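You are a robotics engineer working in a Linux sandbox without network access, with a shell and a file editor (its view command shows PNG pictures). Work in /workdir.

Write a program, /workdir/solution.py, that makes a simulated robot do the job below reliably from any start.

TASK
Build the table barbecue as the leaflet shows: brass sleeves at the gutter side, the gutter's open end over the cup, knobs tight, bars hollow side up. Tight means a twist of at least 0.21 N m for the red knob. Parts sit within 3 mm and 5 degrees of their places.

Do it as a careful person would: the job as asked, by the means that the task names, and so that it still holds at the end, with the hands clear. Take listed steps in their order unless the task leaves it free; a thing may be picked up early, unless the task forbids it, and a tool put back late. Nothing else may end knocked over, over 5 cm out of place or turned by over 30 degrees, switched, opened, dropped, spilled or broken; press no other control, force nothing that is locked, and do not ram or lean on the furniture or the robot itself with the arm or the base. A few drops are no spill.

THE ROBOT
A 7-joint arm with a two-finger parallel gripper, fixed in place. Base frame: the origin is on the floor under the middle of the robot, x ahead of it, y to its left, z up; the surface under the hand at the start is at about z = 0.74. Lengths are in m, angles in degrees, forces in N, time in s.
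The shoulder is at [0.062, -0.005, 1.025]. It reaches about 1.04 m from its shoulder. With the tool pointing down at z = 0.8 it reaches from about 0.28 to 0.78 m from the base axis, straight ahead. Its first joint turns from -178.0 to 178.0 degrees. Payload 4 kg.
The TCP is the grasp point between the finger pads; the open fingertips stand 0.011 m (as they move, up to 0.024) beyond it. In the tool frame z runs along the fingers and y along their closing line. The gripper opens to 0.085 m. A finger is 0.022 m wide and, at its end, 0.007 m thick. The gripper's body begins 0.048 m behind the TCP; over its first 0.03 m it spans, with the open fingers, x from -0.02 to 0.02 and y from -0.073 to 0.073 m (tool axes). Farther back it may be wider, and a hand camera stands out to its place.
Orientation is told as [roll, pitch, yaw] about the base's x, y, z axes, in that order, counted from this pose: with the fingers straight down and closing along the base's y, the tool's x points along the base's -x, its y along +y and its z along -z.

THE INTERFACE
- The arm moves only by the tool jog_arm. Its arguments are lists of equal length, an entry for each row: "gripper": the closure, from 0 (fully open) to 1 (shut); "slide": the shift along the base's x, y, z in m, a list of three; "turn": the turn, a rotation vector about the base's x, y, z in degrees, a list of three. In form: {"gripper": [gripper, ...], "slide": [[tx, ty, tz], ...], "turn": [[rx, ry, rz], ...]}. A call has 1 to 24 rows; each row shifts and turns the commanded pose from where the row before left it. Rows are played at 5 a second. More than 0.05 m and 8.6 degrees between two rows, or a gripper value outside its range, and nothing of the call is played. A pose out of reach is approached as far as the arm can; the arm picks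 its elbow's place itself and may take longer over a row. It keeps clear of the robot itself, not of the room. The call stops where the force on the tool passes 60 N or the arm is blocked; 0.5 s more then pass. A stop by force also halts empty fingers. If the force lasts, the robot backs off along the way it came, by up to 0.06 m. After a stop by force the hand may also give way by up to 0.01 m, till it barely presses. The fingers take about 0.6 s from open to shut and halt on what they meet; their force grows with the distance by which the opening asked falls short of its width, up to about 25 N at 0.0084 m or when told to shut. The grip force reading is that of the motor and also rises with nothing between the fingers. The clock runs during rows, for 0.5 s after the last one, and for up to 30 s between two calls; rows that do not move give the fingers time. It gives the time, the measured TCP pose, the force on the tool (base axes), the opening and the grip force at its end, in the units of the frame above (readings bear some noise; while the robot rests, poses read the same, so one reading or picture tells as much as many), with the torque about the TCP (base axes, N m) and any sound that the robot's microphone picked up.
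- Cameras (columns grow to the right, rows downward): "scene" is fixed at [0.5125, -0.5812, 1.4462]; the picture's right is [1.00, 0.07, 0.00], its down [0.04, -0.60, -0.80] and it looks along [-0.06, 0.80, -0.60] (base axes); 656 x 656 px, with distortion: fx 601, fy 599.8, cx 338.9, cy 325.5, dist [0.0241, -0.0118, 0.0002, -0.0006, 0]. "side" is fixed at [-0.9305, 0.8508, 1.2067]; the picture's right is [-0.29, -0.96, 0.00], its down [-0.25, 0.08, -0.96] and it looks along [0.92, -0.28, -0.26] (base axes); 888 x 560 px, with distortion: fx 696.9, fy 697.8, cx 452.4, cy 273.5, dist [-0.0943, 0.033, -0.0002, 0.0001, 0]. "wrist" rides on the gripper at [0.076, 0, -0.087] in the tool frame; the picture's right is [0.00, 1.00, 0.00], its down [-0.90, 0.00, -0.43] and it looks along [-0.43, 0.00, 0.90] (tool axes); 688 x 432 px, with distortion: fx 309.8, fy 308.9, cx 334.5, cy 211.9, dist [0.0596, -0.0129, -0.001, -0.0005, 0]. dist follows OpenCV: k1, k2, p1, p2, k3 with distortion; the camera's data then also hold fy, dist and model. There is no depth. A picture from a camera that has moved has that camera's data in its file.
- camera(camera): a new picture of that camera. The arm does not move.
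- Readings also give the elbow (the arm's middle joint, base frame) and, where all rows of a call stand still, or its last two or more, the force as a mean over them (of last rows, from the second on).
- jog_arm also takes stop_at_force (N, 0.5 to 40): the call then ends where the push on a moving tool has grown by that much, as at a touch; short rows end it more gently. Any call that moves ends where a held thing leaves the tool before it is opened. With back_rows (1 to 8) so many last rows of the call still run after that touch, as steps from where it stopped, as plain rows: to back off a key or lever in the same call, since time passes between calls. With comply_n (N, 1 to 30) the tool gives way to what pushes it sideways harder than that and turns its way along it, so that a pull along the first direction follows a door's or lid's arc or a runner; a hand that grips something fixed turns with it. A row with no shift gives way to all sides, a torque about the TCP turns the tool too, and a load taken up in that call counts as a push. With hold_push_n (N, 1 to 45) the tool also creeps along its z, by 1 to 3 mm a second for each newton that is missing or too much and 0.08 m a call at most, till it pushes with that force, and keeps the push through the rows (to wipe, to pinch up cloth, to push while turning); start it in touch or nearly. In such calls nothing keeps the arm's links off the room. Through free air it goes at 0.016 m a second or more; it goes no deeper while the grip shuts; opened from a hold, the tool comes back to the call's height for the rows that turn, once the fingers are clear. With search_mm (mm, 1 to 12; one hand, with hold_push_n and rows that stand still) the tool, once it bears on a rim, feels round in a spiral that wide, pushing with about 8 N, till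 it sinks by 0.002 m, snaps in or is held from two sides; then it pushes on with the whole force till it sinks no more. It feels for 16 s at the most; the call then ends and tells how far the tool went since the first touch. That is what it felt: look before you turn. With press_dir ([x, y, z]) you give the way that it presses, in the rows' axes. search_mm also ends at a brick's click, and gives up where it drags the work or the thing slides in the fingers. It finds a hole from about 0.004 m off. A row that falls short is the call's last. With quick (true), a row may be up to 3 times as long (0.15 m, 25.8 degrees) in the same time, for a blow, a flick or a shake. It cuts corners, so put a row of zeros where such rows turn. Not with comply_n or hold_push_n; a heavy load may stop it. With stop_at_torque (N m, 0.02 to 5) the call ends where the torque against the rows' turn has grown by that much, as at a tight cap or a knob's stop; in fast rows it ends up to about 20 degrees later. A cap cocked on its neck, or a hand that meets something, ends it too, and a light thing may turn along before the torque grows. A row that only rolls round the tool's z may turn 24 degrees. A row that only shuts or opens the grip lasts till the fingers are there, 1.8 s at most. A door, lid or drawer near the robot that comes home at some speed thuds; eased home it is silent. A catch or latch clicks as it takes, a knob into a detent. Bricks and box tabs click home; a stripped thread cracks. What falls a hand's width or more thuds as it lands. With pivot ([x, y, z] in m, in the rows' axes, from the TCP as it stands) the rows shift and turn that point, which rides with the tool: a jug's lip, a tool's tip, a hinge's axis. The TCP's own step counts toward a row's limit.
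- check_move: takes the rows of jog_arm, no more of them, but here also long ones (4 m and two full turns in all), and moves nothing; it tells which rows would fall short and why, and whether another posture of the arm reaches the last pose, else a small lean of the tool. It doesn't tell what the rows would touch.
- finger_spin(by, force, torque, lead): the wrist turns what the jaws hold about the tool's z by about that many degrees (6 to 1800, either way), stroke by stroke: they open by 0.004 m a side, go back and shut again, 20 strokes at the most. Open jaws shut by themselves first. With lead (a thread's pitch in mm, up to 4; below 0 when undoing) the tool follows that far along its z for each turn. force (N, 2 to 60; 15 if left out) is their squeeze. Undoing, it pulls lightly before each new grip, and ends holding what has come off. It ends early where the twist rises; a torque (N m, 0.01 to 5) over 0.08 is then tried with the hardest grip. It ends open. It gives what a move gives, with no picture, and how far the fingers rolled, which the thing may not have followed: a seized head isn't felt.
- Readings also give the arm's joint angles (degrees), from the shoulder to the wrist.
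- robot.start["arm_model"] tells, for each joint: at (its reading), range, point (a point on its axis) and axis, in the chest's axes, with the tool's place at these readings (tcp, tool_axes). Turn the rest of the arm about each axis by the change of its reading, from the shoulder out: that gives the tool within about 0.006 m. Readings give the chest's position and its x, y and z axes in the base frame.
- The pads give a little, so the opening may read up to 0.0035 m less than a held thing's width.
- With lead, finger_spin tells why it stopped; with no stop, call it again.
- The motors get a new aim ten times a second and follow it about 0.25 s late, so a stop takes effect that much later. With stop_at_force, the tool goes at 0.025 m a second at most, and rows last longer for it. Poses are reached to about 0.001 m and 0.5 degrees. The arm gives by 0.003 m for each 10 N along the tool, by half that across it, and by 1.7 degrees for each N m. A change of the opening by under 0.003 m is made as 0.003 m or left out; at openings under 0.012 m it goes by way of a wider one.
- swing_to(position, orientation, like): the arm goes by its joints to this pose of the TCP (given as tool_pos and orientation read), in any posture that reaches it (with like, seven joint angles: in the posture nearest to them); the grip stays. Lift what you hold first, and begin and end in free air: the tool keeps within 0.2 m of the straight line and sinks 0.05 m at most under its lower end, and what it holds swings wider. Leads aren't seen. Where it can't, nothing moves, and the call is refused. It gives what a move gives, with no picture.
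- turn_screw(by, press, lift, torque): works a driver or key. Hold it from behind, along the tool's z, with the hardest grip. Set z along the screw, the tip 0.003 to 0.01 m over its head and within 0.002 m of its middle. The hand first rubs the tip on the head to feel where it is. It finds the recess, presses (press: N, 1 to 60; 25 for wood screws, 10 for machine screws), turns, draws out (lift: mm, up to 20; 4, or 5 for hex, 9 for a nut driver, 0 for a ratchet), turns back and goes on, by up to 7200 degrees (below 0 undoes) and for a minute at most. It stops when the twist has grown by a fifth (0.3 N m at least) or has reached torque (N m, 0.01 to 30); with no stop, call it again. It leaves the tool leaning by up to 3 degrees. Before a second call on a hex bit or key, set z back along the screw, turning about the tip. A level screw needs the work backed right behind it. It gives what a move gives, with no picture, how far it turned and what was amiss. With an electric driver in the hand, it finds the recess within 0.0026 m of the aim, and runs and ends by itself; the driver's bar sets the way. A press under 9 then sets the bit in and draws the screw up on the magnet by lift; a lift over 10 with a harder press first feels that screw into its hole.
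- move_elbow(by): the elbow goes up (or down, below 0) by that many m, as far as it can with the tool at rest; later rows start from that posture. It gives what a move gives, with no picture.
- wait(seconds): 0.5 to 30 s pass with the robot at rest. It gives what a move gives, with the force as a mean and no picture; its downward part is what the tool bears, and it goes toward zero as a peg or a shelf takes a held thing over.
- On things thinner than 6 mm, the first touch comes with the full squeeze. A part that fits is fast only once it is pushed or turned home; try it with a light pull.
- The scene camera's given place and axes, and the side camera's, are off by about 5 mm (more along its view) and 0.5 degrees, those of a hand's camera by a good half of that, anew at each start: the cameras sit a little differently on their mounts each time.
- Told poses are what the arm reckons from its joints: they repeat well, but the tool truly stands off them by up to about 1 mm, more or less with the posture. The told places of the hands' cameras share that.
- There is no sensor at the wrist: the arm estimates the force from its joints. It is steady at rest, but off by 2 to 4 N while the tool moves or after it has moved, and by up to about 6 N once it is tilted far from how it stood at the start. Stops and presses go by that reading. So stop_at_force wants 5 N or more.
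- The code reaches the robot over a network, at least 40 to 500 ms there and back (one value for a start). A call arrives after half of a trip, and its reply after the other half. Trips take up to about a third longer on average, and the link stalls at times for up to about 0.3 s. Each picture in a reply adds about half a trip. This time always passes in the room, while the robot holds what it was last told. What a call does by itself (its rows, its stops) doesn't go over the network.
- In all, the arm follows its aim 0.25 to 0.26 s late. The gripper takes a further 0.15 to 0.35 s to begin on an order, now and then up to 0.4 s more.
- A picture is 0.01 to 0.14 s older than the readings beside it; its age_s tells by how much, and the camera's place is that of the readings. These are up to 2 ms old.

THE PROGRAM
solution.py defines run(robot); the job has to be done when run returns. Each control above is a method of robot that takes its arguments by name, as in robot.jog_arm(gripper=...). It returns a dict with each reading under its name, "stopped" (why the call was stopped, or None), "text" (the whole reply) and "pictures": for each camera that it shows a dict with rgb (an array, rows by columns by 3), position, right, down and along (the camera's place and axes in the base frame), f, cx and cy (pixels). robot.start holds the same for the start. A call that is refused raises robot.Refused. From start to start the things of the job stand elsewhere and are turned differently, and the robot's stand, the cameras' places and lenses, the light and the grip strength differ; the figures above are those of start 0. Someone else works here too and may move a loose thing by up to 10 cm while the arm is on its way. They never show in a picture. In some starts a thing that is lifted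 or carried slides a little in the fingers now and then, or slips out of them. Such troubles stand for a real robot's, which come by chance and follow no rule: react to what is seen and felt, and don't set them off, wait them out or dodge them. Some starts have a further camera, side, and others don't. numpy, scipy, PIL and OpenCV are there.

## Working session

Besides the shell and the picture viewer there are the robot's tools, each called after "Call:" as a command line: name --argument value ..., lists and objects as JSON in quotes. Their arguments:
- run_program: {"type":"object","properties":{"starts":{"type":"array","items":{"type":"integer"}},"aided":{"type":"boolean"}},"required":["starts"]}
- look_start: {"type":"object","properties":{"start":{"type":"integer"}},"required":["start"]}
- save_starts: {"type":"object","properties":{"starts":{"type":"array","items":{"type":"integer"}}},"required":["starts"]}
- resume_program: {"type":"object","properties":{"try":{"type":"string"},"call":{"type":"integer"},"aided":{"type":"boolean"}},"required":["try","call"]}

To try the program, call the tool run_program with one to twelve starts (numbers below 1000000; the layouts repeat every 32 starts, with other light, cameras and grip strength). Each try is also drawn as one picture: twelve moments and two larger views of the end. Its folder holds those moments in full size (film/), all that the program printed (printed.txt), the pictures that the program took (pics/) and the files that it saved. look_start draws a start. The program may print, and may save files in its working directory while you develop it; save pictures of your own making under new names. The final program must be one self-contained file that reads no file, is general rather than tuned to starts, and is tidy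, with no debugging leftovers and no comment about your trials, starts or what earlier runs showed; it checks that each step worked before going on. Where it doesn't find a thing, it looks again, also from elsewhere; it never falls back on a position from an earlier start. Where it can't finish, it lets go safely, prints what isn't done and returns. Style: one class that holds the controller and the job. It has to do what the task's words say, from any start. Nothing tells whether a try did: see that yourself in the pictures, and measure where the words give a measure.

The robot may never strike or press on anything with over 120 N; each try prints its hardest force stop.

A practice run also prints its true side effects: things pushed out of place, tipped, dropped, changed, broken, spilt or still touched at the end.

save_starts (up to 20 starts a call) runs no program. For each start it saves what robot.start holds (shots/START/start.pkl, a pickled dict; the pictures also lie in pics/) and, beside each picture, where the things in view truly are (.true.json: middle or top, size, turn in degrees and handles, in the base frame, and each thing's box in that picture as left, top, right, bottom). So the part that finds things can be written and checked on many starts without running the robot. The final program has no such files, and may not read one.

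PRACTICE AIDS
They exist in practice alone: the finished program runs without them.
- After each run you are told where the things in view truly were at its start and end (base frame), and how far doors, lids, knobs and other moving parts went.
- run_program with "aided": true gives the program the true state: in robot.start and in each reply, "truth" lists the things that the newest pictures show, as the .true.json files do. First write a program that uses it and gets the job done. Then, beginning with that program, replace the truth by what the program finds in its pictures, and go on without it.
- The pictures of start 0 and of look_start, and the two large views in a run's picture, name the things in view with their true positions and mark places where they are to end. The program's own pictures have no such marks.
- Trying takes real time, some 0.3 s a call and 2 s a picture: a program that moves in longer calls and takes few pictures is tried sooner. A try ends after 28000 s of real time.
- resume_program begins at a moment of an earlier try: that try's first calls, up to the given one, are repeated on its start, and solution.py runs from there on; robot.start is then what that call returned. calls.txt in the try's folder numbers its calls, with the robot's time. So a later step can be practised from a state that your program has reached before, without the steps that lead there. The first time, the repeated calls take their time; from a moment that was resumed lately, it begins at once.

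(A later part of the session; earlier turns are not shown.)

```bash
cd /workdir && cat src/70_handle.py src/80_knobs.py src/90_job.py; cat dev/x8.py dev/resume.py dev/mk.py dev/cond.py
```

```text
    # ------------------------------------------------------------------ taking and placing

    def recheck(self, part, view, slack, slide=0.0):
        """Fits a part anew where it was last seen. True if it is still there."""
        others = self.things(but=part)
        fit = self.fit_lying(part.kind, part.pose, [view], others, slack, (8, 5, 3, 2, 1.5), slide)
        self.log('  recheck', fit.share, fit.seen, self.show(fit.pose, part.pose), '' if KINDS[part.kind].round else self.ends_match(part.kind, fit.pose, [view], others))  # dev
        if fit.share < 0.35 or fit.seen < 40:
            return False
        part.pose = fit.pose
        return True

    def holding(self):
        return abs(self.width - self.grip_width(self.held.part.kind)) < 0.005

    def take(self, plan):
        """Grips a part as planned and lifts it. True if it is in the hand."""
        part, width = plan.part, self.grip_width(plan.part.kind)

        def tool_for(rise):
            return self.shifted(part.pose @ plan.way_round @ plan.grip, rise * UP)

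        self.closure = 0.0
        self.travel(self.within_reach(tool_for(0.11)))
        if not self.recheck(part, self.look(), 0.004, 0.012):
            return False
        self.closure = 1 - (width + 0.008) / FULL_OPENING
        rise = self.shapes[part.kind].high[2] - KINDS[part.kind].tips * MM + 0.008
        self.move(tool_for(rise), pace=0.025)
        if not self.recheck(part, self.look(), 0.002):
            return False
        self.settle(tool_for(rise), 0.6 * MM, (self.aim - self.tool)[:3, 3])
        gap = self.lower(tool_for(0), 0.003 if plan.cant else 0.0)
        self.log('  down', gap / MM, self.show(self.tool, tool_for(0)), self.state['force'])  # dev
        if gap > 0.003:
            return False
        self.set_opening(width - 0.012)
        self.log('  shut', self.width / MM, self.state['gripper_force'], self.state['force'])  # dev
        part.pose = part.pose @ plan.way_round
        grip = np.linalg.inv(plan.grip)
        self.held = Obj(part=part, grip=grip)
        if not self.holding():
            return False
        if KINDS[part.kind].round:
            self.recheck(part, self.look(), 0.002)
        grip[::2, 3] = (np.linalg.inv(self.tool) @ part.pose)[::2, 3]
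        stop = self.move(self.within_reach(self.shifted(self.aim, 0.03 * UP)), pace=0.012)
        self.log('  lifted', stop, self.width / MM, self.state['force'], self.state['ft_torque'])  # dev
        self.see_held(self.look())  # dev
        return self.holding()

    def lower(self, goal, past):
        """Goes straight down till the tool is past (m) under a goal's height, or bears. Returns how far over it it is."""
        for _ in range(4):
            height = self.tool[2, 3]
            if height - goal[2, 3] < 0.5 * MM - past:
                break
            stop = self.move(self.shifted(self.aim, (goal[2, 3] - past - height) * UP), pace=0.003, stop_at_force=8)
            if not stop or self.tool[2, 3] > height - 0.7 * MM or self.tool[2, 3] < goal[2, 3] + MM:
                break
        return self.tool[2, 3] - goal[2, 3]

    def see_held(self, view):
        """Checks how the part sits in the hand, and follows a slide. False if it is gone."""
        if not self.holding():
            return False
        kind, T = self.held.part.kind, view.tool @ self.held.grip
        free = [0.002, 0.002, 0.002, 0.01, 0.01, 0] if KINDS[kind].round else [0.002, 0.0004, 0.002, 0.005, 0.04, 0.004]
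        fit = max((self.fit_part(kind, self.shifted(T, -drop * UP), [view], free, (), (10, 6, 4, 3, 2), 0.008)
                   for drop in (0, 0.004, 0.008)), key=lambda fit: fit.share)
        before, after = (self.project(view, self.apply(P, fit.local)) for P in (T, fit.pose))
        moved = np.linalg.norm(after - before, axis=1).mean() if fit.seen else 0.0
        self.log('  held', fit.share, fit.seen, self.show(fit.pose, T), 'px', moved, '' if KINDS[kind].round else self.ends_match(kind, fit.pose, [view]))  # dev
        if moved > 2.5 and fit.share > 0.3:
            self.held.grip = np.linalg.inv(view.tool) @ fit.pose
        return True

    def see_base(self, views):
        """The base's pose as it shows from here."""
        others = [part for part in self.parts if not (self.held and part is self.held.part)]
        if self.held:
            others.append(Obj(kind=self.held.part.kind, pose=views[-1].tool @ self.held.grip))
        fit = self.fit(self.shapes['base'], self.base.pose, views, [0.001, 0.001, 0.0005, 0.0005, 0.0005, 0.001], others, (6, 4, 3, 2))
        self.log('  base', fit.share, fit.seen, self.show(fit.pose))  # dev
        return fit.pose

    def bring(self, plan):
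        """Carries the held part to just over its place. Returns the base's pose as seen there; None if the part is gone."""
        step, base = plan.step, self.base.pose
        stop = self.travel(self.within_reach(self.tool_at(plan, base, step.entry + 0.02)))
        self.log('  carried', stop, self.width / MM)  # dev
        for last in (False, True):
            view = self.look()
            if not self.see_held(view):
                return None
            base = self.see_base([view]) if step.listed else base
            goal = self.tool_at(plan, base, step.entry + (0.004 if last else 0.008))
            self.settle(goal, 0.3 * MM if last else 1.0, (self.aim - self.tool)[:3, 3])
        self.log('  over', self.show(self.tool @ self.held.grip, base @ plan.goal), self.state['force'])  # dev
        return base

    def tool_at(self, plan, base, rise):
        """The tool pose that has the held part rise (m) over its planned goal."""
        return self.shifted(base @ plan.goal, rise * UP) @ np.linalg.inv(self.held.grip)

    def feel_in(self):
        """Feels round for the hole or the post under the held part."""
        self.play([self.aim] * 2, hold_push_n=8, search_mm=3.5, press_dir=[0, 0, -1])
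        self.log('  felt', self.state['text'][-260:].replace('\n', ' | '))  # dev
        self.aim = self.tool.copy()

    def put(self, plan):
        """Brings the held part to its place and sets it in. True if it is in."""
        step = plan.step
        rest = 0.0
        if step.kind == 'knob' and step.listed:
            rest = THREAD_LENGTH
        elif step.kind == 'rail' and plan.roll > 5 * DEG:
            rest = step.entry - (9.3 * math.cos(plan.roll) - 7.6) / math.sin(plan.roll) * MM - 9 * MM * math.sin(plan.roll)
        on_post = step.listed and step.entry > 0.0095
        for _ in range(3):
            base = self.bring(plan)
            if base is None:
                return False
            gap = self.lower(self.tool_at(plan, base, rest), 0.0 if rest and plan.roll else 0.0025)
            self.log('  set', gap / MM, self.show(self.tool @ self.held.grip, base @ plan.goal), self.state['force'], self.state['stopped'])  # dev
            if gap > 0.002 and on_post and self.see_held(self.look()):
                if self.tool[2, 3] - self.tool_at(plan, base, rest)[2, 3] > 0.002:
                    self.feel_in()
                gap = self.lower(self.tool_at(plan, base, rest), 0.0 if rest and plan.roll else 0.0025)
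                self.log('  set', gap / MM, self.show(self.tool @ self.held.grip, base @ plan.goal), self.state['force'], self.state['stopped'])  # dev
            if not self.holding():
                return False
            if step.kind == 'knob' and step.listed:
                gap = self.start_thread(plan, base, gap)
            if gap < 0.002 or not step.listed:
                return True
            self.move(self.tool_at(plan, base, step.entry + 0.012), pace=0.01)
        return False

    def let_go(self, spare=0.006):
        """Opens a little, and draws the hand up and away."""
        if self.held:
            self.set_opening(max(self.width, self.grip_width(self.held.part.kind)) + spare)
        self.held = None
        self.move(self.within_reach(self.shifted(self.aim, 0.035 * UP)), pace=0.015)
        self.closure = 0.0
        self.move(self.within_reach(self.shifted(self.aim, 0.065 * UP)))

    def inspect(self, part, views):
        """Measures a placed part against its place."""
        base = self.see_base(views)
        want = base @ np.linalg.inv(self.base.pose) @ part.pose
        fit = self.fit_part(part.kind, want, views, [0.002, 0.002, 0.001, 0.02, 0.01, 0.01], self.things(but=part), slide=0.01)
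        self.log('  placed', fit.share, fit.seen, self.show(fit.pose, want), '' if KINDS[part.kind].round else self.ends_match(part.kind, fit.pose, views, self.things(but=part)))  # dev
        return True

    # ------------------------------------------------------------------ knobs

    def turn_about(self, foot, angle, sink=0.0):
        """Turns the hand clockwise about the upright through a point, sinking by sink (m); the grip moves first."""
        n = max(1, math.ceil(abs(angle) / (8.4 * DEG)))
        about = self.pose(foot + (self.aim - self.tool)[:3, 3])
        local = np.linalg.inv(about) @ self.aim
        return self.play([about @ self.pose(-t * sink * UP, -t * angle) @ local for t in np.arange(n + 1) / n])

    def start_thread(self, plan, base, gap):
        """Gives the held knob its first stroke, pressing lightly. Returns how far (m) it stands over the thread's start."""
        seat = (base @ plan.goal)[:3, 3]
        _, _, length = self.stroke(seat + THREAD_LENGTH * UP, plan.grip, self.things(but=plan.part))
        sink = THREAD_PITCH * length / (2 * math.pi)
        self.move(self.shifted(self.aim, -0.002 * (gap > MM) * UP))
        self.turn_about((self.tool @ self.held.grip)[:3, 3], length, sink + max(gap, 0) / 2)
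        plan.part.turned = length
        self.log('  first stroke', length / DEG, self.show(self.tool @ self.held.grip, base @ plan.step.local), self.state['force'], self.state['stopped'])  # dev
        return (self.tool @ self.held.grip)[2, 3] - seat[2] - THREAD_LENGTH + sink

    def see_knob(self, part, foot):
        fit = self.fit_part('knob', self.pose(foot), [self.look()], [0.001, 0.001, 0.002, 0.005, 0.005], self.things(but=part))
        self.log('  knob', fit.share, self.show(fit.pose, self.pose(foot)), 'ridge %.1f' % (fit.ridge % RIDGE / DEG))  # dev
        return fit

    def tighten(self, part):
        """Screws a started knob home. True if it is seated and stands a twist well over the one asked.

        The squeeze is held low, so that the fingers ride over the ridges before the thread takes harm.
        """
        things, seat = self.things(but=part), part.pose[:3, 3]
        left = THREAD_LENGTH / THREAD_PITCH * 2 * math.pi - part.turned

        def foot():
            return seat + max(left, 0) / (2 * math.pi) * THREAD_PITCH * UP

        seen = self.see_knob(part, foot())
        if seen.share < 0.35 or np.linalg.norm(seen.pose[:3, 3] - foot()) > 0.004:
            return False
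        seat = np.r_[(seat + seen.pose[:3, 3])[:2] / 2, seat[2]]
        grips = [self.grip_pose('knob', pitch * DEG) for pitch in range(0, 46, 5)]
        (_, first, room), grip = min(((self.stroke(seat, grip, things), grip) for grip in grips), key=lambda entry: entry[0][0])
        self.closure = 1 - 0.04 / FULL_OPENING
        self.travel(self.within_reach(self.pose(foot() + 0.025 * UP, first) @ grip))
        squeeze, ridge, twist = 0.0215, None, 0.0
        for _ in range(int(left / room) + 25):
            self.settle(self.pose(foot(), first) @ grip, 0.8 * MM, (self.aim - self.tool)[:3, 3])
            lost, angle = 0.0, min(room, left + RIDGE)
            if left < 0:
                seen = self.see_knob(part, seat)
                still = ridge is not None and abs(wrap((seen.ridge - ridge) * 12)) < 12 * 4 * DEG
                if seen.share < 0.35 or still and (twist > 0.3 or squeeze < 0.017):
                    return seen.share > 0.35 and seen.pose[2, 3] - seat[2] < 0.002
                squeeze -= 0.003 * still
                ridge, lost = seen.ridge, (first - seen.ridge - RIDGE / 2) % RIDGE
                angle = 2.5 * RIDGE if room - lost > 2.5 * RIDGE else 1.5 * RIDGE
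                self.turn_about(seat, lost)
            self.closure = 1 - squeeze / FULL_OPENING
            test = 7 * DEG * (left < 0)
            if test:
                self.turn_about(seat, test)
                twist = self.state['ft_torque'][2]
                self.log('    twist', self.state['ft_torque'], self.width / MM, self.state['gripper_force'])  # dev
            stop = self.turn_about(foot(), angle - test, THREAD_PITCH * max(min(angle, left), 0) / (2 * math.pi))
            self.log('    stroke %.0f w %.1f' % (angle / DEG, self.width / MM), self.show(self.tool @ np.linalg.inv(grip), self.pose(foot())), self.state['force'], self.state['ft_torque'], stop)  # dev
            left -= angle
            self.closure = 1 - 0.04 / FULL_OPENING
            self.turn_about(foot(), -wrap(first - self.yaw_of(self.tool @ np.linalg.inv(grip)) - angle / 2) - angle / 2)
        return False

    # ------------------------------------------------------------------ the job

    def install(self, step):
        """Does one step of the leaflet. True if its part is in place."""
        for _ in range(5):
            loose = [part for part in self.parts if part.kind == step.kind and part.place is None]
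            plan = min(filter(None, (self.plan(part, step) for part in loose)), key=lambda plan: plan.cost, default=None)
            plan = plan or next(filter(None, (self.plan_halfway(part, step) for part in loose)), None)
            if plan is None:
                self.log('NO PLAN', step.kind, len(loose))  # dev
                self.look_again()
                continue
            part = plan.part
            self.log('STEP', step.kind, self.show(plan.goal, np.eye(4)), 'pitch', plan.pitch, 'roll', round(plan.roll / DEG), 'cost', plan.cost, 'from', self.show(part.pose))  # dev
            if not (self.take(plan) and self.put(plan)):
                self.log('FAILED', self.width / MM, self.state['stopped'])  # dev
                near = (self.tool if self.held else part.pose)[:3, 3]
                if self.held: self.look(); self.look('scene')  # dev
                self.let_go()
                self.look_again(near)
                continue
            self.let_go(0.006 + 0.04 * math.sin(plan.roll))
            part.pose = self.base.pose @ plan.step.local
            if plan.step.listed:
                if step.kind == 'knob':
                    self.log('  tight', self.tighten(part))
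                    self.let_go()
                part.place = step
                self.inspect(part, [self.look()])
                return True
        return False

    def steps(self):
        return [Obj(kind=kind, local=self.place_pose(kind, place), entry=entry * MM, listed=True) for kind, place, entry in STEPS]

def run(robot):
    b=Barbecue(robot)
    b.trace=False
    b.survey()
    b.log('mount',b.show(b.mount,np.eye(4)),b.bias/MM)
    for k,step in enumerate(b.steps()):
        ok=b.install(step)
        b.log('DONE',k,ok,len(open('log.txt').read()))
        dump(b,'state%d.pkl'%k)
        if not ok: break
    b.log('mount',b.show(b.mount,np.eye(4)),b.bias/MM)
    b.look_at(b.base.pose[:3,3]+[0,0,.08],.3)
def resumed(robot, state, start, closure=0.0):
    import pickle
    class P:
        def __getattr__(s, k): return getattr(robot, k)
    p = P(); p.start = pickle.load(open('/workdir/shots/%d/start.pkl' % (start % 32), 'rb'))
    b = Barbecue(p)
    b.__dict__.update(pickle.load(open(state, 'rb')))
    b.closure = closure
    b.aim = None
    b.note(robot.wait(seconds=0.5))
    return b
def dump(b, name):
    import pickle
    pickle.dump(dict(base=b.base,leaflet=b.leaflet,table=b.table,parts=b.parts,mount_error=b.mount_error,wood=b.wood,mount=b.mount,held=b.held,bias=b.bias,sightings=b.sightings),open(name,'wb'))
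import sys; sys.path.insert(0,'/workdir/dev')
import build
open('/workdir/solution.py','w').write(build.source(98)+'\n'+open('/workdir/dev/resume.py').read()+open(sys.argv[1]).read())
import sys,re
# one line a step
def short(l):
    l=l[7:].strip(); l=re.sub(r'\.(\d)\d+',r'.\1',l) if l.startswith(('set','down','over')) else l
    return l
for d in sys.argv[1:]:
    print('==',d); out=''
    L=open('/workdir/runs/%s/log.txt'%d).read().split('\n'); on=False
    for l in L:
        w=l.split()
        if len(w)<2: continue
        k=w[1]; nums=re.findall(r'-?\d+\.?\d*',l[7:])
        if k=='STEP':
            on=True; print(out); m=re.search(r'STEP (.*?) \[(\S+) (\S+).*pitch (\d+) roll (\d+)',l); out='%s %s p%s r%s:'%(w[0].split('.')[0],m[1][:6],m[4],m[5])
        elif not on: continue
        elif k=='recheck': out+=' rc%s'%w[2][1:4]+('(%s,%s)'%(nums[2],nums[3]) if abs(float(nums[2]))+abs(float(nums[3]))>3.5 else '')
        elif k=='held':
            px=float(w[w.index('px')+1]); out+=' h%s'%w[2][1:4]+('(%s,%s,%s|%s)'%(nums[2],nums[3],nums[4],nums[6]) if px>2.5 else '')
        elif k=='base' and on: out+=' B(%s,%s,%s|%s)'%(nums[2],nums[3],nums[4],nums[7]) if max(abs(float(x)) for x in nums[2:5])>1.5 or float(nums[0])<.5 else ''
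        elif k=='set': out+=' set%.1f'%float(w[2])
        elif k=='down': out+=' down%.1f'%float(w[2]) if abs(float(w[2]))>1.5 else ''
        elif k=='placed': out+=' P%s(%s,%s,%s|%.1f,%.1f,%.1f)'%(w[2][1:4],*nums[2:5],*map(float,nums[5:8]))+(' e%.0f'%float(nums[8]) if len(nums)>8 else '')
        elif k in('lifted','carried'): out+=' '+l[7:].strip()[:70] if w[2]!='None' else ''
        elif k=='twist': out+=' t%s'%nums[2]
        elif k=='knob' and 'ridge' in l: out+=' k%s/%s'%(nums[3],w[-1])
        elif k=='first': out+=' first%s'%nums[3]
        elif k in('tight','FAILED','NO','rescan','felt'): out+=' '+l[7:].strip()[:60 if k!='felt' else 4]
        elif k=='stroke' and w[-1]!='None': out+=' STOP'
        elif k in ('NOTE',): out+=' <'+l[7:].strip()[5:90]+'>'
    print(out)
```

```bash
cd /workdir && python dev/cond.py 016_start27 016_start4 016_start6; ls runs/016_start6 runs/016_start6/pics | head -30; cat dev/build.py
```

```text
== 016_start27

100 brick p20 r0: rc.66 rc.58 h.82(1.0,-0.6,-1.0|0.50) h.90 h.86 set-0.9 P.96(-0.9,0.7,-0.2|0.1,0.6,0.1) e19
162 brick p20 r0: rc.54 rc.60 h.77(1.0,-0.6,-0.6|0.73) h.88 h.87 set-1.2 P.93(-0.4,0.8,0.1|0.4,-1.2,-0.2) e19
204 cup p15 r0: rc.66 rc.84 rc.79 h.72 h.86 h.89 set0.2 P.79(1.0,0.9,0.1|-0.3,0.1,-0.0)
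246 gutter p20 r0: rc.68 rc.71 h.70 h.69 h.70 set1.7 P.58(0.1,0.6,-0.9|2.9,0.2,-0.3) e19
281 brass  p10 r0: rc.90 rc.67 rc.76 h.65 h.74 h.62 set0.1 P.79(0.7,-0.8,0.3|-0.4,0.1,-0.0)
317 brass  p10 r0: rc.81 rc.78 rc.67 h.73 h.82 h.78 set-0.3 P.79(0.4,0.3,0.1|-0.4,0.0,0.0)
362 black  p10 r0: rc.89 rc.85 rc.69 h.70 h.57 h.58 set0.8 P.72(0.4,-0.0,0.1|0.1,0.2,-0.0)
408 black  p10 r0: rc.87 rc.78 rc.70 h.75 h.59 h.61 set-0.1 P.75(-0.1,0.2,-0.2|0.1,0.0,0.0)
456 rail p10 r0: rc.83 rc.69 h.78 h.79 h.72 set-0.9 P.73(0.2,0.0,-0.2|0.1,-0.3,0.1) e29
499 rail p10 r0: rc.72 rc.74 down-2.6 h.28 h.29(-0.3,-1.3,0.9|0.52) h.31(-0.2,-1.4,1.0|0.34) set2.0
544 rail p10 r0: rc.79(0.2,4.1) rc.79 h.81 h.76 h.69 set-1.6 P.74(-0.4,-1.1,0.9|0.4,0.0,0.0) e27
583 knob p10 r0: rc.63 rc.72 rc.60 h.64 h.47 h.52 set-1.2 first5.8 k0.5/1.3 k1.1/6.0 t0.08 k1.5/4.8 t0.54 k1.2/22.2 t0.63 k0.8/21.2 tight True P.62(0.7,0.4,-0.3|0.3,0.1,0.0)
887 knob p20 r0: rc.72 rc.53 rc.55 h.63 h.54 h.52 set-1.3 first6.1 k0.3/9.9 k0.9/5.1 t0.08 k1.0/4.6 t0.22 k0.9/19.6 t0.2 k0.9/18.8 t0.4 k0.7/18.7 tight True P.60(0.2,-0.9,-0.0|0.2,-0.0,0.0)
1232 knob p10 r0: rc.60 rc.65 rc.61 h.62 h.41 h.54 set-0.1 first7.4 k0.2/19.6 k1.2/27.3 t0.24 k0.8/27.1 t0.29 k1.4/10.5 t0.13 k1.1/10.2 t0.32 k1.1/6.3 tight True P.60(1.0,0.5,-0.3|-0.2,-0.0,0.0)
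1540 knob p10 r0: rc.67 rc.65 rc.60 h.59 h.57 h.55 set-1.5 first5.7 k0.4/24.6 k0.5/29.3 t0.31 k0.3/28.7 tight True B(0.6,1.3,-0.2|0.01) P.60(0.6,-1.3,0.3|0.1,0.1,-0.0)
1799 bar p20 r0: rc.93 rc.94 h.87 h.85 B(-0.1,-1.6,-0.8|0.05) h.84 set0.9 P.92(2.1,-0.7,-0.3|-0.3,0.3,-0.3) e11
1837 bar p20 r0: rc.92 rc.85 h.79 h.83 h.83 set0.3 P.89(1.7,-0.7,-0.8|-0.4,0.4,-0.3) e7
1879 bar p20 r0: rc.91 rc.95 h.86 h.84 h.84 set0.1 P.90(1.6,-0.5,-1.3|-0.1,0.4,-0.3) e6
1920 bar p20 r0: rc.91 rc.92 h.85 h.83 h.83 set-0.0 P.89(-1.0,-0.6,-0.8|-0.4,0.5,-0.3) e7
1964 bar p20 r0: rc.90 rc.88 h.85 h.86 h.86 set-0.6 B(-0.1,1.5,0.1|-0.01) P.87(-0.3,-0.5,-0.3|-0.5,0.5,-0.3) e8
2007 bar p20 r0: rc.90 rc.92 h.87 h.84 B(0.2,-0.0,-0.0|-0.01) h.84 B(0.1,0.1,0.0|-0.00) set0.3 B(-0.1,1.5,0.4|0.01) P.88(-0.4,-0.6,-0.9|-0.4,0.7,-0.3) e8
== 016_start4

39 brick p20 r0: rc.77 rc.65 h.88(-0.0,-0.9,-0.9|0.39) h.95 h.92 set-0.2 P.98(-0.0,0.2,-1.1|-0.2,1.2,-0.1) e24
95 brick p20 r0: rc.70 rc.76 h.90(-0.0,-0.8,-0.9|0.69) h.94 h.95 set-1.4 P.97(-0.1,0.7,-1.0|0.4,-0.8,-0.4) e25
134 cup p15 r0: rc.78 rc.82 rc.80 h.78 h.84 h.88 set0.1 P.88(0.1,0.7,0.3|-0.3,0.0,-0.0)
171 gutter p20 r0: rc.69 rc.32 FAILED 34.400 None rescan {}
188 gutter p20 r0: rc.77 rc.78 h.83 h.82(-0.1,-0.5,-4.8|-0.21) B(0.1,-0.2,-1.9|0.02) h.79 B(0.4,-0.1,-1.8|0.02) set0.8 P.80(-0.2,-0.6,0.4|0.1,-1.6,-0.1) e16
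224 brass  p10 r0: rc.87 rc.76 rc.81 h.80 h.81 h.75 set0.4 P.90(-0.3,0.2,0.3|-0.5,-0.0,0.0)
262 brass  p10 r0: rc.85 rc.73 rc.72 h.79 h.85 h.77 set0.2 P.71(0.4,-0.1,0.1|-0.7,-0.0,0.0)
295 black  p10 r0: rc.90 rc.85 down-1.6 rc.66 h.56 h.74(0.4,-0.7,-0.4|-0.03) h.78 set0.8 P.76(-0.7,-0.1,0.1|0.0,0.1,0.0)
335 black  p10 r0: rc.91 rc.92 rc.81 h.75 h.62 h.59 set0.5 P.77(0.6,-0.1,-0.1|-0.1,0.1,0.0)
371 rail p10 r0: rc.85 rc.77 down-1.6 h.78 h.81 h.87 set-0.5 P.86(-0.5,-0.8,-0.3|-0.9,-0.2,0.1) e55
411 rail p15 r0: rc.88 rc.85 h.75 carried stopped in row 6: the held thing left the tool; the commanded  FAILED 6.400 stopped in row 6: the held thing left the tool; rescan {}
443 rail p10 r0: rc.86 rc.82 h.77 h.81 h.85 set0.3 P.82(-0.2,0.4,-0.1|0.2,0.2,0.1) e54
483 knob p10 r0: rc.80 rc.72 rc.59 h.70 h.59 h.62 set2.8 h.59 felt set0.1 first7.3 k0.8/25.7 k0.7/11.8 t0.27 k0.5/10.9 t0.16 k0.6/29.1 t-0.02 k0.2/26.5 t0.53 k0.9/23.5 tight True P.69(0.4,0.5,-0.2|0.2,0.2,0.0)
790 knob p10 r0: rc.74 rc.69 rc.63 h.66 h.58 h.60 set1.3 first6.4 k0.3/4.9 k0.8/21.2 t0.43 k0.8/20.5 tight True P.67(0.6,-0.2,-0.1|0.2,0.1,0.0)
1041 knob p10 r0: rc.73 rc.74 rc.59 h.64 h.50 h.51 set0.1 first7.4 k0.1/6.5 k2.5/10.2 t0.1 k1.2/11.1 t0.3 k0.3/5.7 t0.07 k0.5/2.3 t0.33 k0.4/28.6 tight True P.63(1.0,0.3,-0.4|-0.1,0.2,-0.0)
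1316 knob p10 r0: rc.60 rc.70 rc.52 h.63 h.58 h.56 set-0.8 first6.6 k-0.6/3.2 k0.5/6.9 t0.31 k0.8/5.2 tight True B(0.7,0.8,-0.2|0.01) P.67(0.4,-0.6,0.2|0.5,0.2,0.0)
1556 bar p20 r0: rc.95 rc.87 h.80 h.83 h.84 set0.2 P.95(0.8,-0.1,0.9|-0.1,-0.2,-0.3) e15
1598 bar p20 r0: rc.90 rc.90 h.77 h.82 h.83 set0.8 P.92(0.2,-0.1,0.4|0.3,-0.1,-0.2) e15
1635 bar p20 r0: rc.94 rc.90 h.82 h.85 h.86 set0.2 P.91(0.3,0.2,0.2|0.5,-0.1,-0.3) e11
1671 bar p20 r0: rc.92 rc.90 h.80 h.84 h.84 set0.7 P.92(0.9,-0.1,-0.1|0.0,0.1,-0.3) e14
1709 bar p20 r0: rc.93 rc.96 h.80 h.83 h.83 set0.5 P.92(0.3,0.2,0.0|0.1,-0.5,-0.3) e15
1746 bar p20 r0: rc.91 rc.94 h.81 h.85 h.85 set0.8 P.92(1.2,0.1,-0.1|0.0,-0.1,-0.3) e10
== 016_start6

40 brick p20 r0: rc.70 rc.80 h.85 h.92 h.89 set0.9 P.99(-0.5,0.6,-1.0|0.1,-0.1,0.1) e25
101 brick p20 r0: rc.61 rc.74 h.83 h.92(0.1,0.0,-3.9|-0.50) h.86(1.0,0.0,-2.5|-0.16) set-0.9 P.80(-2.3,0.1,1.3|0.1,-0.1,0.0) e6
145 cup p10 r0: rc.86 rc.80 rc.82 h.76 h.86 B(-0.7,0.2,0.0|-0.05) h.87 B(-1.0,-0.5,0.0|0.01) set0.0 P.93(-0.5,0.4,0.2|-0.2,-0.1,-0.0)
183 gutter p20 r0: rc.86 rc.76 h.78 h.78 B(-2.4,0.2,-1.4|-0.01) h.84 set0.8 P.86(-1.0,-0.4,-0.7|1.1,1.1,0.0) e20
223 brass  p10 r0: rc.87 rc.74 rc.83 h.83 h.69 h.65 set-0.3 P.88(-0.2,0.4,0.1|-0.5,0.0,-0.0)
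262 brass  p10 r0: rc.80 rc.77 rc.76 h.79 h.77 h.71 set0.1 P.73(-0.9,-0.4,0.1|-0.2,0.0,-0.0)
300 black  p10 r0: rc.96 rc.92 rc.72 h.77 h.77 h.72 set0.9 P.86(-1.0,0.1,0.0|0.1,0.1,0.0)
342 black  p10 r0: rc.91 rc.95 rc.71 h.73 h.73 h.71 set0.6 P.77(-0.3,-0.8,0.0|0.2,-0.0,0.0)
386 rail p10 r0: rc.91 rc.80 h.87 h.90 h.90 set0.8 P.84(-0.2,0.4,-0.1|0.7,0.2,-0.1) e63
430 rail p10 r0: rc.89 rc.82 h.82 h.87 h.86 set0.6 P.87(0.1,0.2,0.3|-0.2,0.1,0.2) e67
474 knob p10 r0: rc.64 rc.67 rc.70 h.70 h.58 B(0.3,1.9,-0.5|-0.01) h.62 B(0.4,1.8,-0.5|-0.01) set3.5 h.56 felt set-0.5 first7.0 k-0.3/17.2 k0.8/22.5 t0.11 k0.4/21.0 t0.1 k0.7/6.2 t0.3 k0.9/5.8 t0.48 k0.9/5.4 tight True P.68(0.9,0.5,0.0|0.1,0.1,0.0)
781 knob p10 r0: rc.67 rc.73 rc.66 h.68 h.68 h.64 set1.3 first6.6 k-0.1/19.7 k0.8/27.2 t0.19 k0.9/27.0 t0.3 k0.9/13.7 t0.07 k0.8/13.3 t-0.01 k0.9/12.9 tight True P.72(0.8,-0.6,0.2|-0.1,0.2,0.0)
1079 knob p10 r0: rc.65 rc.72 rc.50 h.67 h.54 B(-0.5,1.7,-0.1|0.05) h.64 set-0.4 first7.2 k0.8/16.8 k0.9/18.1 t0.13 k1.1/17.5 t0.15 k0.7/6.2 t0.08 k0.4/5.9 t0.25 k1.0/1.5 t0.19 k0.7/2.3 tight True P.67(1.0,0.1,-0.2|0.0,0.2,-0.0) NO PLAN knob 0 rescan {'knob': 1} rescan {}
1434 knob p10 r0: rc.67 rc.75 rc.62 h.64 h.59 h.63 set-0.4 first7.5 k0.1/16.9 k0.8/25.5 t0.35 k0.7/24.6 tight True P.67(0.6,-0.5,0.4|0.3,0.2,0.0)
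1688 bar p20 r0: rc.94 rc.96 h.91 h.88 h.87 set1.2 P.96(0.5,0.5,-0.2|-0.0,-0.3,0.1) e15
1727 bar p20 r0: rc.95 rc.95 h.88 h.87 h.89 set-0.3 P.94(1.4,0.6,0.4|-0.0,0.2,0.1) e8
1764 bar p20 r0: rc.97 rc.93 h.87 h.89(-0.1,-0.1,-2.8|-0.12) h.89 set1.0 P.93(-0.9,0.8,0.6|-0.1,-0.1,0.1) e11
1805 bar p20 r0: rc.94 rc.97 h.90 h.87 h.87 set2.0 h.85 h.87 set2.2 h.86 h.88 set2.1 FAILED 23.900 None rescan {}
1880 bar p20 r0: rc.00 FAILED 85.300 None rescan {'bar': 1} rescan {'bar': 1} rescan {'bar': 1}
1945 bar p20 r0: rc.92 rc.95 lifted stopped in row 3: the held thing left the tool; the commanded p FAILED 12.400 stopped in row 3: the held thing left the tool rescan {'bar': 1} rescan {'bar': 1} rescan {'bar': 1}
2022 bar p20 r0: rc.93 rc.94 h.90 h.90 h.90 set11.0 h.88(-0.1,-0.1,11.8|-1.36) h.89 set4.3 h.64(1.1,-0.0,18.5|-0.44) h.74 set11.3 FAILED 23.500 None rescan {'bar': 1} rescan {'bar': 2} rescan {'bar': 2}
2149 bar p35 r0: rc.87 rc.88 h.75 carried fell short 23.900 h.89(-1.4,-0.3,1.9|1.02) h.80(-1.7,-0.3,28.7|-0.67) set31.6 h.53(2.4,0.4,-12.7|0.46) h.55 set18.3 h.52 h.52 set19.3 FAILED 25.200 None rescan {'bar': 2} rescan {'bar': 3} rescan {'bar': 3}
runs/016_start6:
calls.txt
film
film.png
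log.txt
pics
printed.txt
solution.py
state0.pkl
state1.pkl
state10.pkl
state11.pkl
state12.pkl
state13.pkl
state14.pkl
state15.pkl
state16.pkl
state17.pkl
state2.pkl
state3.pkl
state4.pkl
state5.pkl
state6.pkl
state7.pkl
state8.pkl
state9.pkl

runs/016_start6/pics:
000_scene.json
000_scene.png
import glob,sys,os
def source(upto=99):
    return ''.join(open(f).read() for f in sorted(glob.glob('/workdir/src/*.py')) if int(os.path.basename(f)[:2])<=upto)
def module(upto=99):
    import types
    m=types.ModuleType('sol'); open('/tmp/sol_dev.py','w').write(source(upto)); exec(compile(source(upto),'/tmp/sol_dev.py','exec'),m.__dict__); return m
```

```bash
cd /workdir && sed -n '/^1805/,$p' runs/016_start6/log.txt | grep -v '^ *[0-9.]* *bar 0\.[0-2]' | cut -c1-200 | head -120; ls runs/016_start6/pics | grep png | tail -130 | tr '\n' ' '; cat dev/mont.py
```

```text
1805.8   base 0.720 570 [0.5 0.0 -0.1 | 0.00 0.00 -0.01]
1805.8   placed 0.936 948 [-0.9 0.8 0.6 | -0.15 -0.09 0.09] 11.365
1805.8 DONE 16 True 36217
1805.8 STEP bar [20.0 0.0 79.3 | 0.00 -3.58 90.00] pitch 20 roll 0 cost 0.558 from [-320.8 -186.3 -0.0 | -0.00 -0.00 88.26]
1811.4   recheck 0.943 950 [0.2 0.3 0.0 | -0.00 -0.00 -0.03] 15.702
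1813.4   recheck 0.979 772 [-0.2 0.0 0.0 | -0.00 -0.00 0.03] 0.000
1819.8   down 0.345 [-0.8 0.6 -0.7 | -0.04 0.40 0.11] [-0.2, -0.2, 0.4]
1820.9   shut 23.900 34.100 [-0.5, -0.4, 0.4]
1822.2   lifted None 23.900 [0.8, 1.3, -2.5] [-0.2, -0.03, -0.11]
1822.2   held 0.900 668 [-0.0 -0.1 0.8 | -0.26 -0.20 0.18] px 0.886 0.000
1830.2   carried None 23.900
1830.2   held 0.873 678 [-0.0 -0.1 -0.9 | -0.31 -0.02 0.26] px 0.954 0.000
1830.2   base 0.700 325 [0.1 -0.2 0.1 | -0.00 0.00 -0.02]
1834.8   held 0.875 682 [-0.5 -0.1 -0.9 | -0.25 -0.12 0.26] px 1.295 0.000
1834.8   base 0.727 331 [0.3 -0.3 0.0 | -0.00 0.00 -0.03]
1839.0   over [0.5 -0.3 13.5 | -0.07 0.28 0.34] [-0.1, 0.2, -2.0]
1842.3   set 2.021 [0.5 0.5 2.0 | -0.10 -0.22 -0.16] [-2.4, -0.9, 6.4] None
1845.4   carried None 23.900
1845.4   held 0.858 678 [-0.0 -0.1 -0.9 | -0.23 -0.19 0.22] px 0.913 0.000
1845.4   base 0.749 329 [0.4 -0.2 0.2 | 0.00 0.00 -0.02]
1848.2   held 0.870 678 [-0.2 -0.1 -1.1 | -0.25 -0.23 0.22] px 1.091 0.000
1848.2   base 0.745 331 [0.5 -0.4 -0.0 | -0.00 0.00 -0.03]
1852.7   over [0.8 -0.9 13.7 | -0.10 0.18 -0.06] [-1.4, -0.4, -0.9]
1856.0   set 2.185 [0.8 0.7 2.2 | 0.09 -0.22 -0.09] [-2.7, -1.0, 7.6] None
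1859.1   carried None 23.900
1859.1   held 0.860 678 [-0.2 -0.1 -0.9 | -0.24 -0.18 0.22] px 0.986 0.000
1859.1   base 0.656 327 [0.2 -0.4 -0.0 | 0.00 0.00 -0.00]
1860.8   held 0.881 678 [-0.3 -0.1 -1.0 | -0.21 -0.10 0.21] px 1.015 0.000
1860.8   base 0.770 331 [0.2 -0.3 -0.1 | -0.00 0.00 -0.02]
1865.1   over [1.0 -0.0 13.0 | -0.10 0.08 -0.07] [1.3, -1.1, -0.6]
1868.5   set 2.052 [0.5 0.4 2.1 | -0.01 -0.32 -0.14] [0.4, -1.3, 7.4] None
1869.8 FAILED 23.900 None
1880.5 rescan {}
1880.5 STEP bar [20.0 0.0 79.3 | 0.00 -3.58 90.00] pitch 20 roll 0 cost 0.558 from [-321.2 -186.2 0.0 | -0.00 -0.00 88.26]
1885.7   recheck 0.003 948 [0.8 1.7 -0.0 | 0.00 -0.00 0.42] -6.349
1885.7 FAILED 85.300 None
1895.1     bar 0.864 0.634 1471 [-378.7 -102.3 0.0 | 0.00 0.00 85.45]
1895.1     bar 0.436 0.143 1186 [-459.6 -310.6 0.0 | -0.00 0.00 0.02]
1895.1     bar 0.434 0.140 1251 [-181.2 -314.4 0.0 | 0.00 0.00 -0.24]
1895.1 rescan {'bar': 1}
1918.5     bar 0.869 0.769 1100 [-540.4 -130.1 0.0 | -0.00 0.00 85.34]
1918.5     bar 0.850 0.883 1552 [-375.0 -102.6 0.0 | 0.00 0.00 85.36]
1918.5     bar 0.596 0.115 1350 [-482.7 -311.4 -0.0 | 0.00 0.00 -0.26]
1918.5     bar 0.538 0.166 1667 [-322.9 -312.3 -0.0 | 0.00 0.00 -0.73]
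1918.5     bar 0.496 0.211 1677 [-133.3 -313.0 -0.0 | 0.00 -0.00 0.22]
1918.5     bar 0.457 0.178 1725 [27.1 -316.2 -0.0 | 0.00 0.00 0.87]
1918.5     bar 0.403 0.148 1530 [197.0 -319.1 0.0 | -0.00 -0.00 -0.16]
1918.5     bar 0.350 0.165 944 [-272.8 177.1 0.0 | -0.00 0.00 105.05]
1918.5 rescan {'bar': 1}
1945.0     bar 0.852 0.860 2644 [-374.6 -101.5 0.0 | -0.00 0.00 85.38]
1945.0     bar 0.849 0.758 2176 [-540.3 -130.4 0.0 | -0.00 -0.00 85.41]
1945.0     bar 0.641 0.180 1982 [-481.7 -310.5 0.0 | 0.00 0.00 0.10]
1945.0     bar 0.567 0.228 2010 [-315.5 -310.5 -0.0 | -0.00 -0.00 -0.21]
1945.0     bar 0.511 0.168 2462 [-159.6 -312.6 -0.0 | -0.00 0.00 0.10]
1945.0     bar 0.447 0.163 2146 [0.8 -314.3 -0.0 | -0.00 0.00 0.08]
1945.0     bar 0.372 0.172 2044 [168.2 -321.0 -0.0 | -0.00 0.00 -0.11]
1945.0     bar 0.367 0.150 1871 [-592.8 -207.5 -0.0 | -0.00 0.00 90.12]
1945.0 rescan {'bar': 1}
1945.0 STEP bar [20.0 0.0 79.3 | 0.00 -3.58 90.00] pitch 20 roll 0 cost 0.558 from [-374.6 -101.5 0.0 | -0.00 0.00 85.38]
1951.5   recheck 0.926 948 [-0.8 0.1 0.0 | -0.00 -0.00 0.02] 17.101
1953.9   recheck 0.958 784 [-0.3 -0.1 0.0 | -0.00 -0.00 0.07] 0.000
1958.2   down 0.317 [0.6 0.1 -0.1 | 0.16 -0.10 -0.17] [1.0, -0.3, 1.4]
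1959.5   shut 23.900 34.000 [1.2, -1.0, 1.9]
1961.0   lifted stopped in row 3: the held thing left the tool; the commanded pose is now the measured one 12.400 [0.6, -1.2, 0.2] [0.22, -0.13, -0.05]
1961.0 FAILED 12.400 stopped in row 3: the held thing left the tool; the commanded pose is now the measured one
1973.2     bar 0.785 0.538 1931 [-378.1 -103.0 0.0 | -0.00 0.00 88.77]
1973.2 rescan {'bar': 1}
1996.5     bar 0.867 0.774 1120 [-540.4 -130.3 0.0 | -0.00 0.00 85.36]
1996.5     bar 0.809 0.908 1530 [-376.6 -102.4 0.0 | 0.00 0.00 89.78]
1996.5     bar 0.597 0.114 1345 [-482.7 -312.1 -0.0 | 0.00 -0.00 -0.70]
1996.5     bar 0.540 0.177 1644 [-323.7 -312.1 -0.0 | 0.00 0.00 -0.93]
1996.5     bar 0.501 0.214 1678 [-139.0 -312.8 -0.0 | 0.00 -0.00 0.41]
1996.5     bar 0.459 0.192 1717 [24.5 -316.5 -0.0 | 0.00 0.00 1.26]
1996.5     bar 0.403 0.148 1501 [187.6 -318.4 -0.0 | -0.00 -0.00 0.07]
1996.5     bar 0.382 0.194 903 [-274.4 187.5 0.0 | 0.00 -0.00 104.67]
1996.5 rescan {'bar': 1}
2022.6     bar 0.851 0.767 2163 [-540.4 -130.6 0.0 | -0.00 -0.00 85.40]
2022.6     bar 0.827 0.893 2631 [-376.4 -102.7 0.0 | -0.00 0.00 89.78]
2022.6     bar 0.640 0.274 2179 [-481.6 -310.4 0.0 | 0.00 0.00 0.06]
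2022.6     bar 0.566 0.239 1989 [-317.2 -310.5 -0.0 | -0.00 -0.00 -0.22]
2022.6     bar 0.511 0.175 2460 [-155.0 -312.3 -0.0 | 0.00 -0.00 -0.02]
2022.6     bar 0.448 0.138 2129 [4.1 -314.2 -0.0 | -0.00 -0.00 0.03]
2022.6     bar 0.382 0.213 802 [-273.9 184.9 -0.0 | 0.00 -0.00 104.74]
2022.6     bar 0.370 0.185 2065 [171.1 -321.4 -0.0 | -0.00 -0.00 -0.09]
2022.6 rescan {'bar': 1}
2022.6 STEP bar [20.0 0.0 79.3 | 0.00 -3.58 90.00] pitch 20 roll 0 cost 0.555 from [-376.4 -102.7 0.0 | -0.00 0.00 89.78]
2028.4   recheck 0.934 948 [-0.6 -0.4 -0.0 | -0.00 0.00 0.02] 15.738
2030.4   recheck 0.946 784 [-0.4 0.1 0.0 | -0.00 -0.00 0.05] 2.782
2036.5   down 0.582 [0.1 -0.0 -0.6 | 0.13 -0.10 -0.08] [2.1, -0.4, 0.7]
2037.8   shut 23.900 33.700 [2.3, -0.7, 0.7]
2039.1   lifted None 23.900 [1.4, -0.2, -1.9] [0.0, 0.12, -0.11]
2039.1   held 0.902 668 [-0.0 -0.1 0.6 | -0.34 -0.71 0.09] px 0.797 0.000
2047.3   carried None 23.900
2047.3   held 0.907 668 [-0.5 -0.1 0.6 | -0.15 -0.82 0.14] px 1.587 0.000
2047.3   base 0.791 321 [0.0 -0.2 0.2 | 0.00 0.00 -0.01]
2051.9   held 0.907 662 [-0.0 -0.1 0.8 | -0.19 -0.15 0.31] px 1.009 0.000
2051.9   base 0.715 335 [0.4 -0.2 0.1 | -0.00 0.00 -0.03]
2056.1   over [2.6 0.7 13.0 | 0.00 -0.02 0.07] [1.1, 1.3, 29.6]
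2058.7   set 11.031 [1.5 0.5 10.9 | 0.00 0.18 0.07] [0.4, -1.4, 1.6] stopped in row 3: the force on the tool changed by as much as was asked; the commanded pose now lies on the row's line, as far alon
2061.5   carried None 23.900
2061.5   held 0.888 606 [-0.1 -0.1 11.8 | -0.22 -1.36 0.33] px 11.247 0.000
2061.5   base 0.807 322 [0.4 -0.3 -0.1 | 0.00 0.00 -0.01]
2066.2   held 0.898 601 [-0.3 -0.0 0.2 | -0.03 -0.51 0.19] px 1.101 0.000
2066.2   base 0.768 350 [0.3 -0.3 -0.1 | 0.00 -0.00 -0.03]
2070.5   over [1.8 0.3 4.4 | 0.05 0.21 0.01] [4.2, 4.9, 19.1]
2071.9   set 4.319 [1.4 0.3 4.2 | -0.04 0.21 0.07] [-0.1, -1.1, -1.3] stopped in row 3: the force on the tool changed by as much as was asked; the commanded pose now lies on the row's line, as far alo
2075.0   carried None 23.500
2075.0   held 0.648 506 [1.1 -0.0 18.5 | -0.19 -0.44 0.25] px 19.132 0.000
2075.0   base 0.766 325 [0.7 -0.2 -0.3 | 0.00 0.00 -0.01]
2079.8   held 0.748 504 [-0.5 -0.0 0.3 | -0.07 -0.42 0.11] px 2.057 0.000
2079.8   base 0.754 338 [0.5 -0.3 -0.3 | 0.00 -0.00 -0.02]
2084.1   over [3.8 0.7 13.5 | 0.32 -0.13 0.11] [0.2, 3.4, 25.3]
2088.2   set 11.285 [4.1 0.6 11.1 | 0.32 -0.33 0.21] [-1.1, -0.9, -1.3] stopped in row 3: the force on the tool changed by as much as was asked; the commanded pose now lies on the row's line, as far a
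2089.2 FAILED 23.500 None
2099.8 rescan {'bar': 1}
2123.4     bar 0.869 0.738 1108 [-540.7 -130.3 0.0 | -0.00 0.00 85.12]
2123.4     bar 0.601 0.098 1332 [-485.0 -313.2 0.0 | 0.00 0.00 0.09]
2123.4     bar 0.543 0.180 1717 [-312.4 -312.1 -0.0 | 0.00 0.00 -0.96]
2123.4     bar 0.504 0.209 1678 [-132.6 -312.8 -0.0 | 0.00 -0.00 0.49]
2123.4     bar 0.461 0.174 1733 [35.8 -315.7 -0.0 | 0.00 0.00 0.60]
1333_wrist.png 1335_wrist.png 1337_wrist.png 1339_wrist.png 1341_wrist.png 1343_wrist.png 1345_wrist.png 1347_wrist.png 1349_wrist.png 1351_wrist.png 1353_wrist.png 1355_wrist.png 135_wrist.png 137_wrist.png 140_wrist.png 148_wrist.png 152_wrist.png 157_wrist.png 167_wrist.png 169_wrist.png 171_wrist.png 179_wrist.png 181_wrist.png 184_wrist.png 189_wrist.png 199_wrist.png 201_wrist.png 203_wrist.png 211_wrist.png 213_wrist.png 216_wrist.png 219_wrist.png 228_wrist.png 231_wrist.png 233_wrist.png 240_wrist.png 242_wrist.png 246_wrist.png 249_wrist.png 259_wrist.png 261_wrist.png 263_wrist.png 271_wrist.png 273_wrist.png 275_wrist.png 280_wrist.png 290_wrist.png 292_wrist.png 294_wrist.png 303_wrist.png 306_wrist.png 311_wrist.png 322_wrist.png 325_wrist.png 327_wrist.png 336_wrist.png 339_wrist.png 343_wrist.png 353_wrist.png 355_wrist.png 357_wrist.png 364_wrist.png 366_wrist.png 370_wrist.png 375_wrist.png 381_wrist.png 390_wrist.png 472_wrist.png 481_wrist.png 490_wrist.png 499_wrist.png 508_wrist.png 511_wrist.png 513_wrist.png 515_wrist.png 522_wrist.png 524_wrist.png 528_wrist.png 533_wrist.png 544_wrist.png 622_wrist.png 631_wrist.png 638_wrist.png 647_wrist.png 657_wrist.png 660_wrist.png 662_wrist.png 664_wrist.png 671_wrist.png 673_wrist.png 675_wrist.png 680_wrist.png 691_wrist.png 767_wrist.png 777_wrist.png 786_wrist.png 795_wrist.png 804_wrist.png 813_wrist.png 816_wrist.png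 818_wrist.png 820_wrist.png 822_wrist.png 825_wrist.png 827_wrist.png 829_wrist.png 831_wrist.png 833_wrist.png 835_wrist.png 837_wrist.png 839_wrist.png 841_wrist.png 843_wrist.png 845_wrist.png 852_wrist.png 854_wrist.png 856_wrist.png 861_wrist.png 873_wrist.png 947_wrist.png 956_wrist.png 959_wrist.png 961_wrist.png 963_wrist.png 971_wrist.png 973_wrist.png 978_wrist.png 989_wrist.png 991_wrist.png 993_wrist.png import cv2, sys, numpy as np
def mont(files, out, cols, scale=1.0, crop=None):
    ims=[]
    for f in files:
        im=cv2.imread(f) if isinstance(f,str) else f
        if crop: im=im[crop[1]:crop[3],crop[0]:crop[2]]
        im=cv2.resize(im,None,fx=scale,fy=scale,interpolation=cv2.INTER_AREA if scale<1 else cv2.INTER_CUBIC)
        ims.append(im)
    h=max(i.shape[0] for i in ims); w=max(i.shape[1] for i in ims)
    rows=(len(ims)+cols-1)//cols
    M=np.zeros((rows*h,cols*w,3),np.uint8)
    for k,i in enumerate(ims):
        M[(k//cols)*h:(k//cols)*h+i.shape[0],(k%cols)*w:(k%cols)*w+i.shape[1]]=i
    cv2.imwrite(out,M)
```

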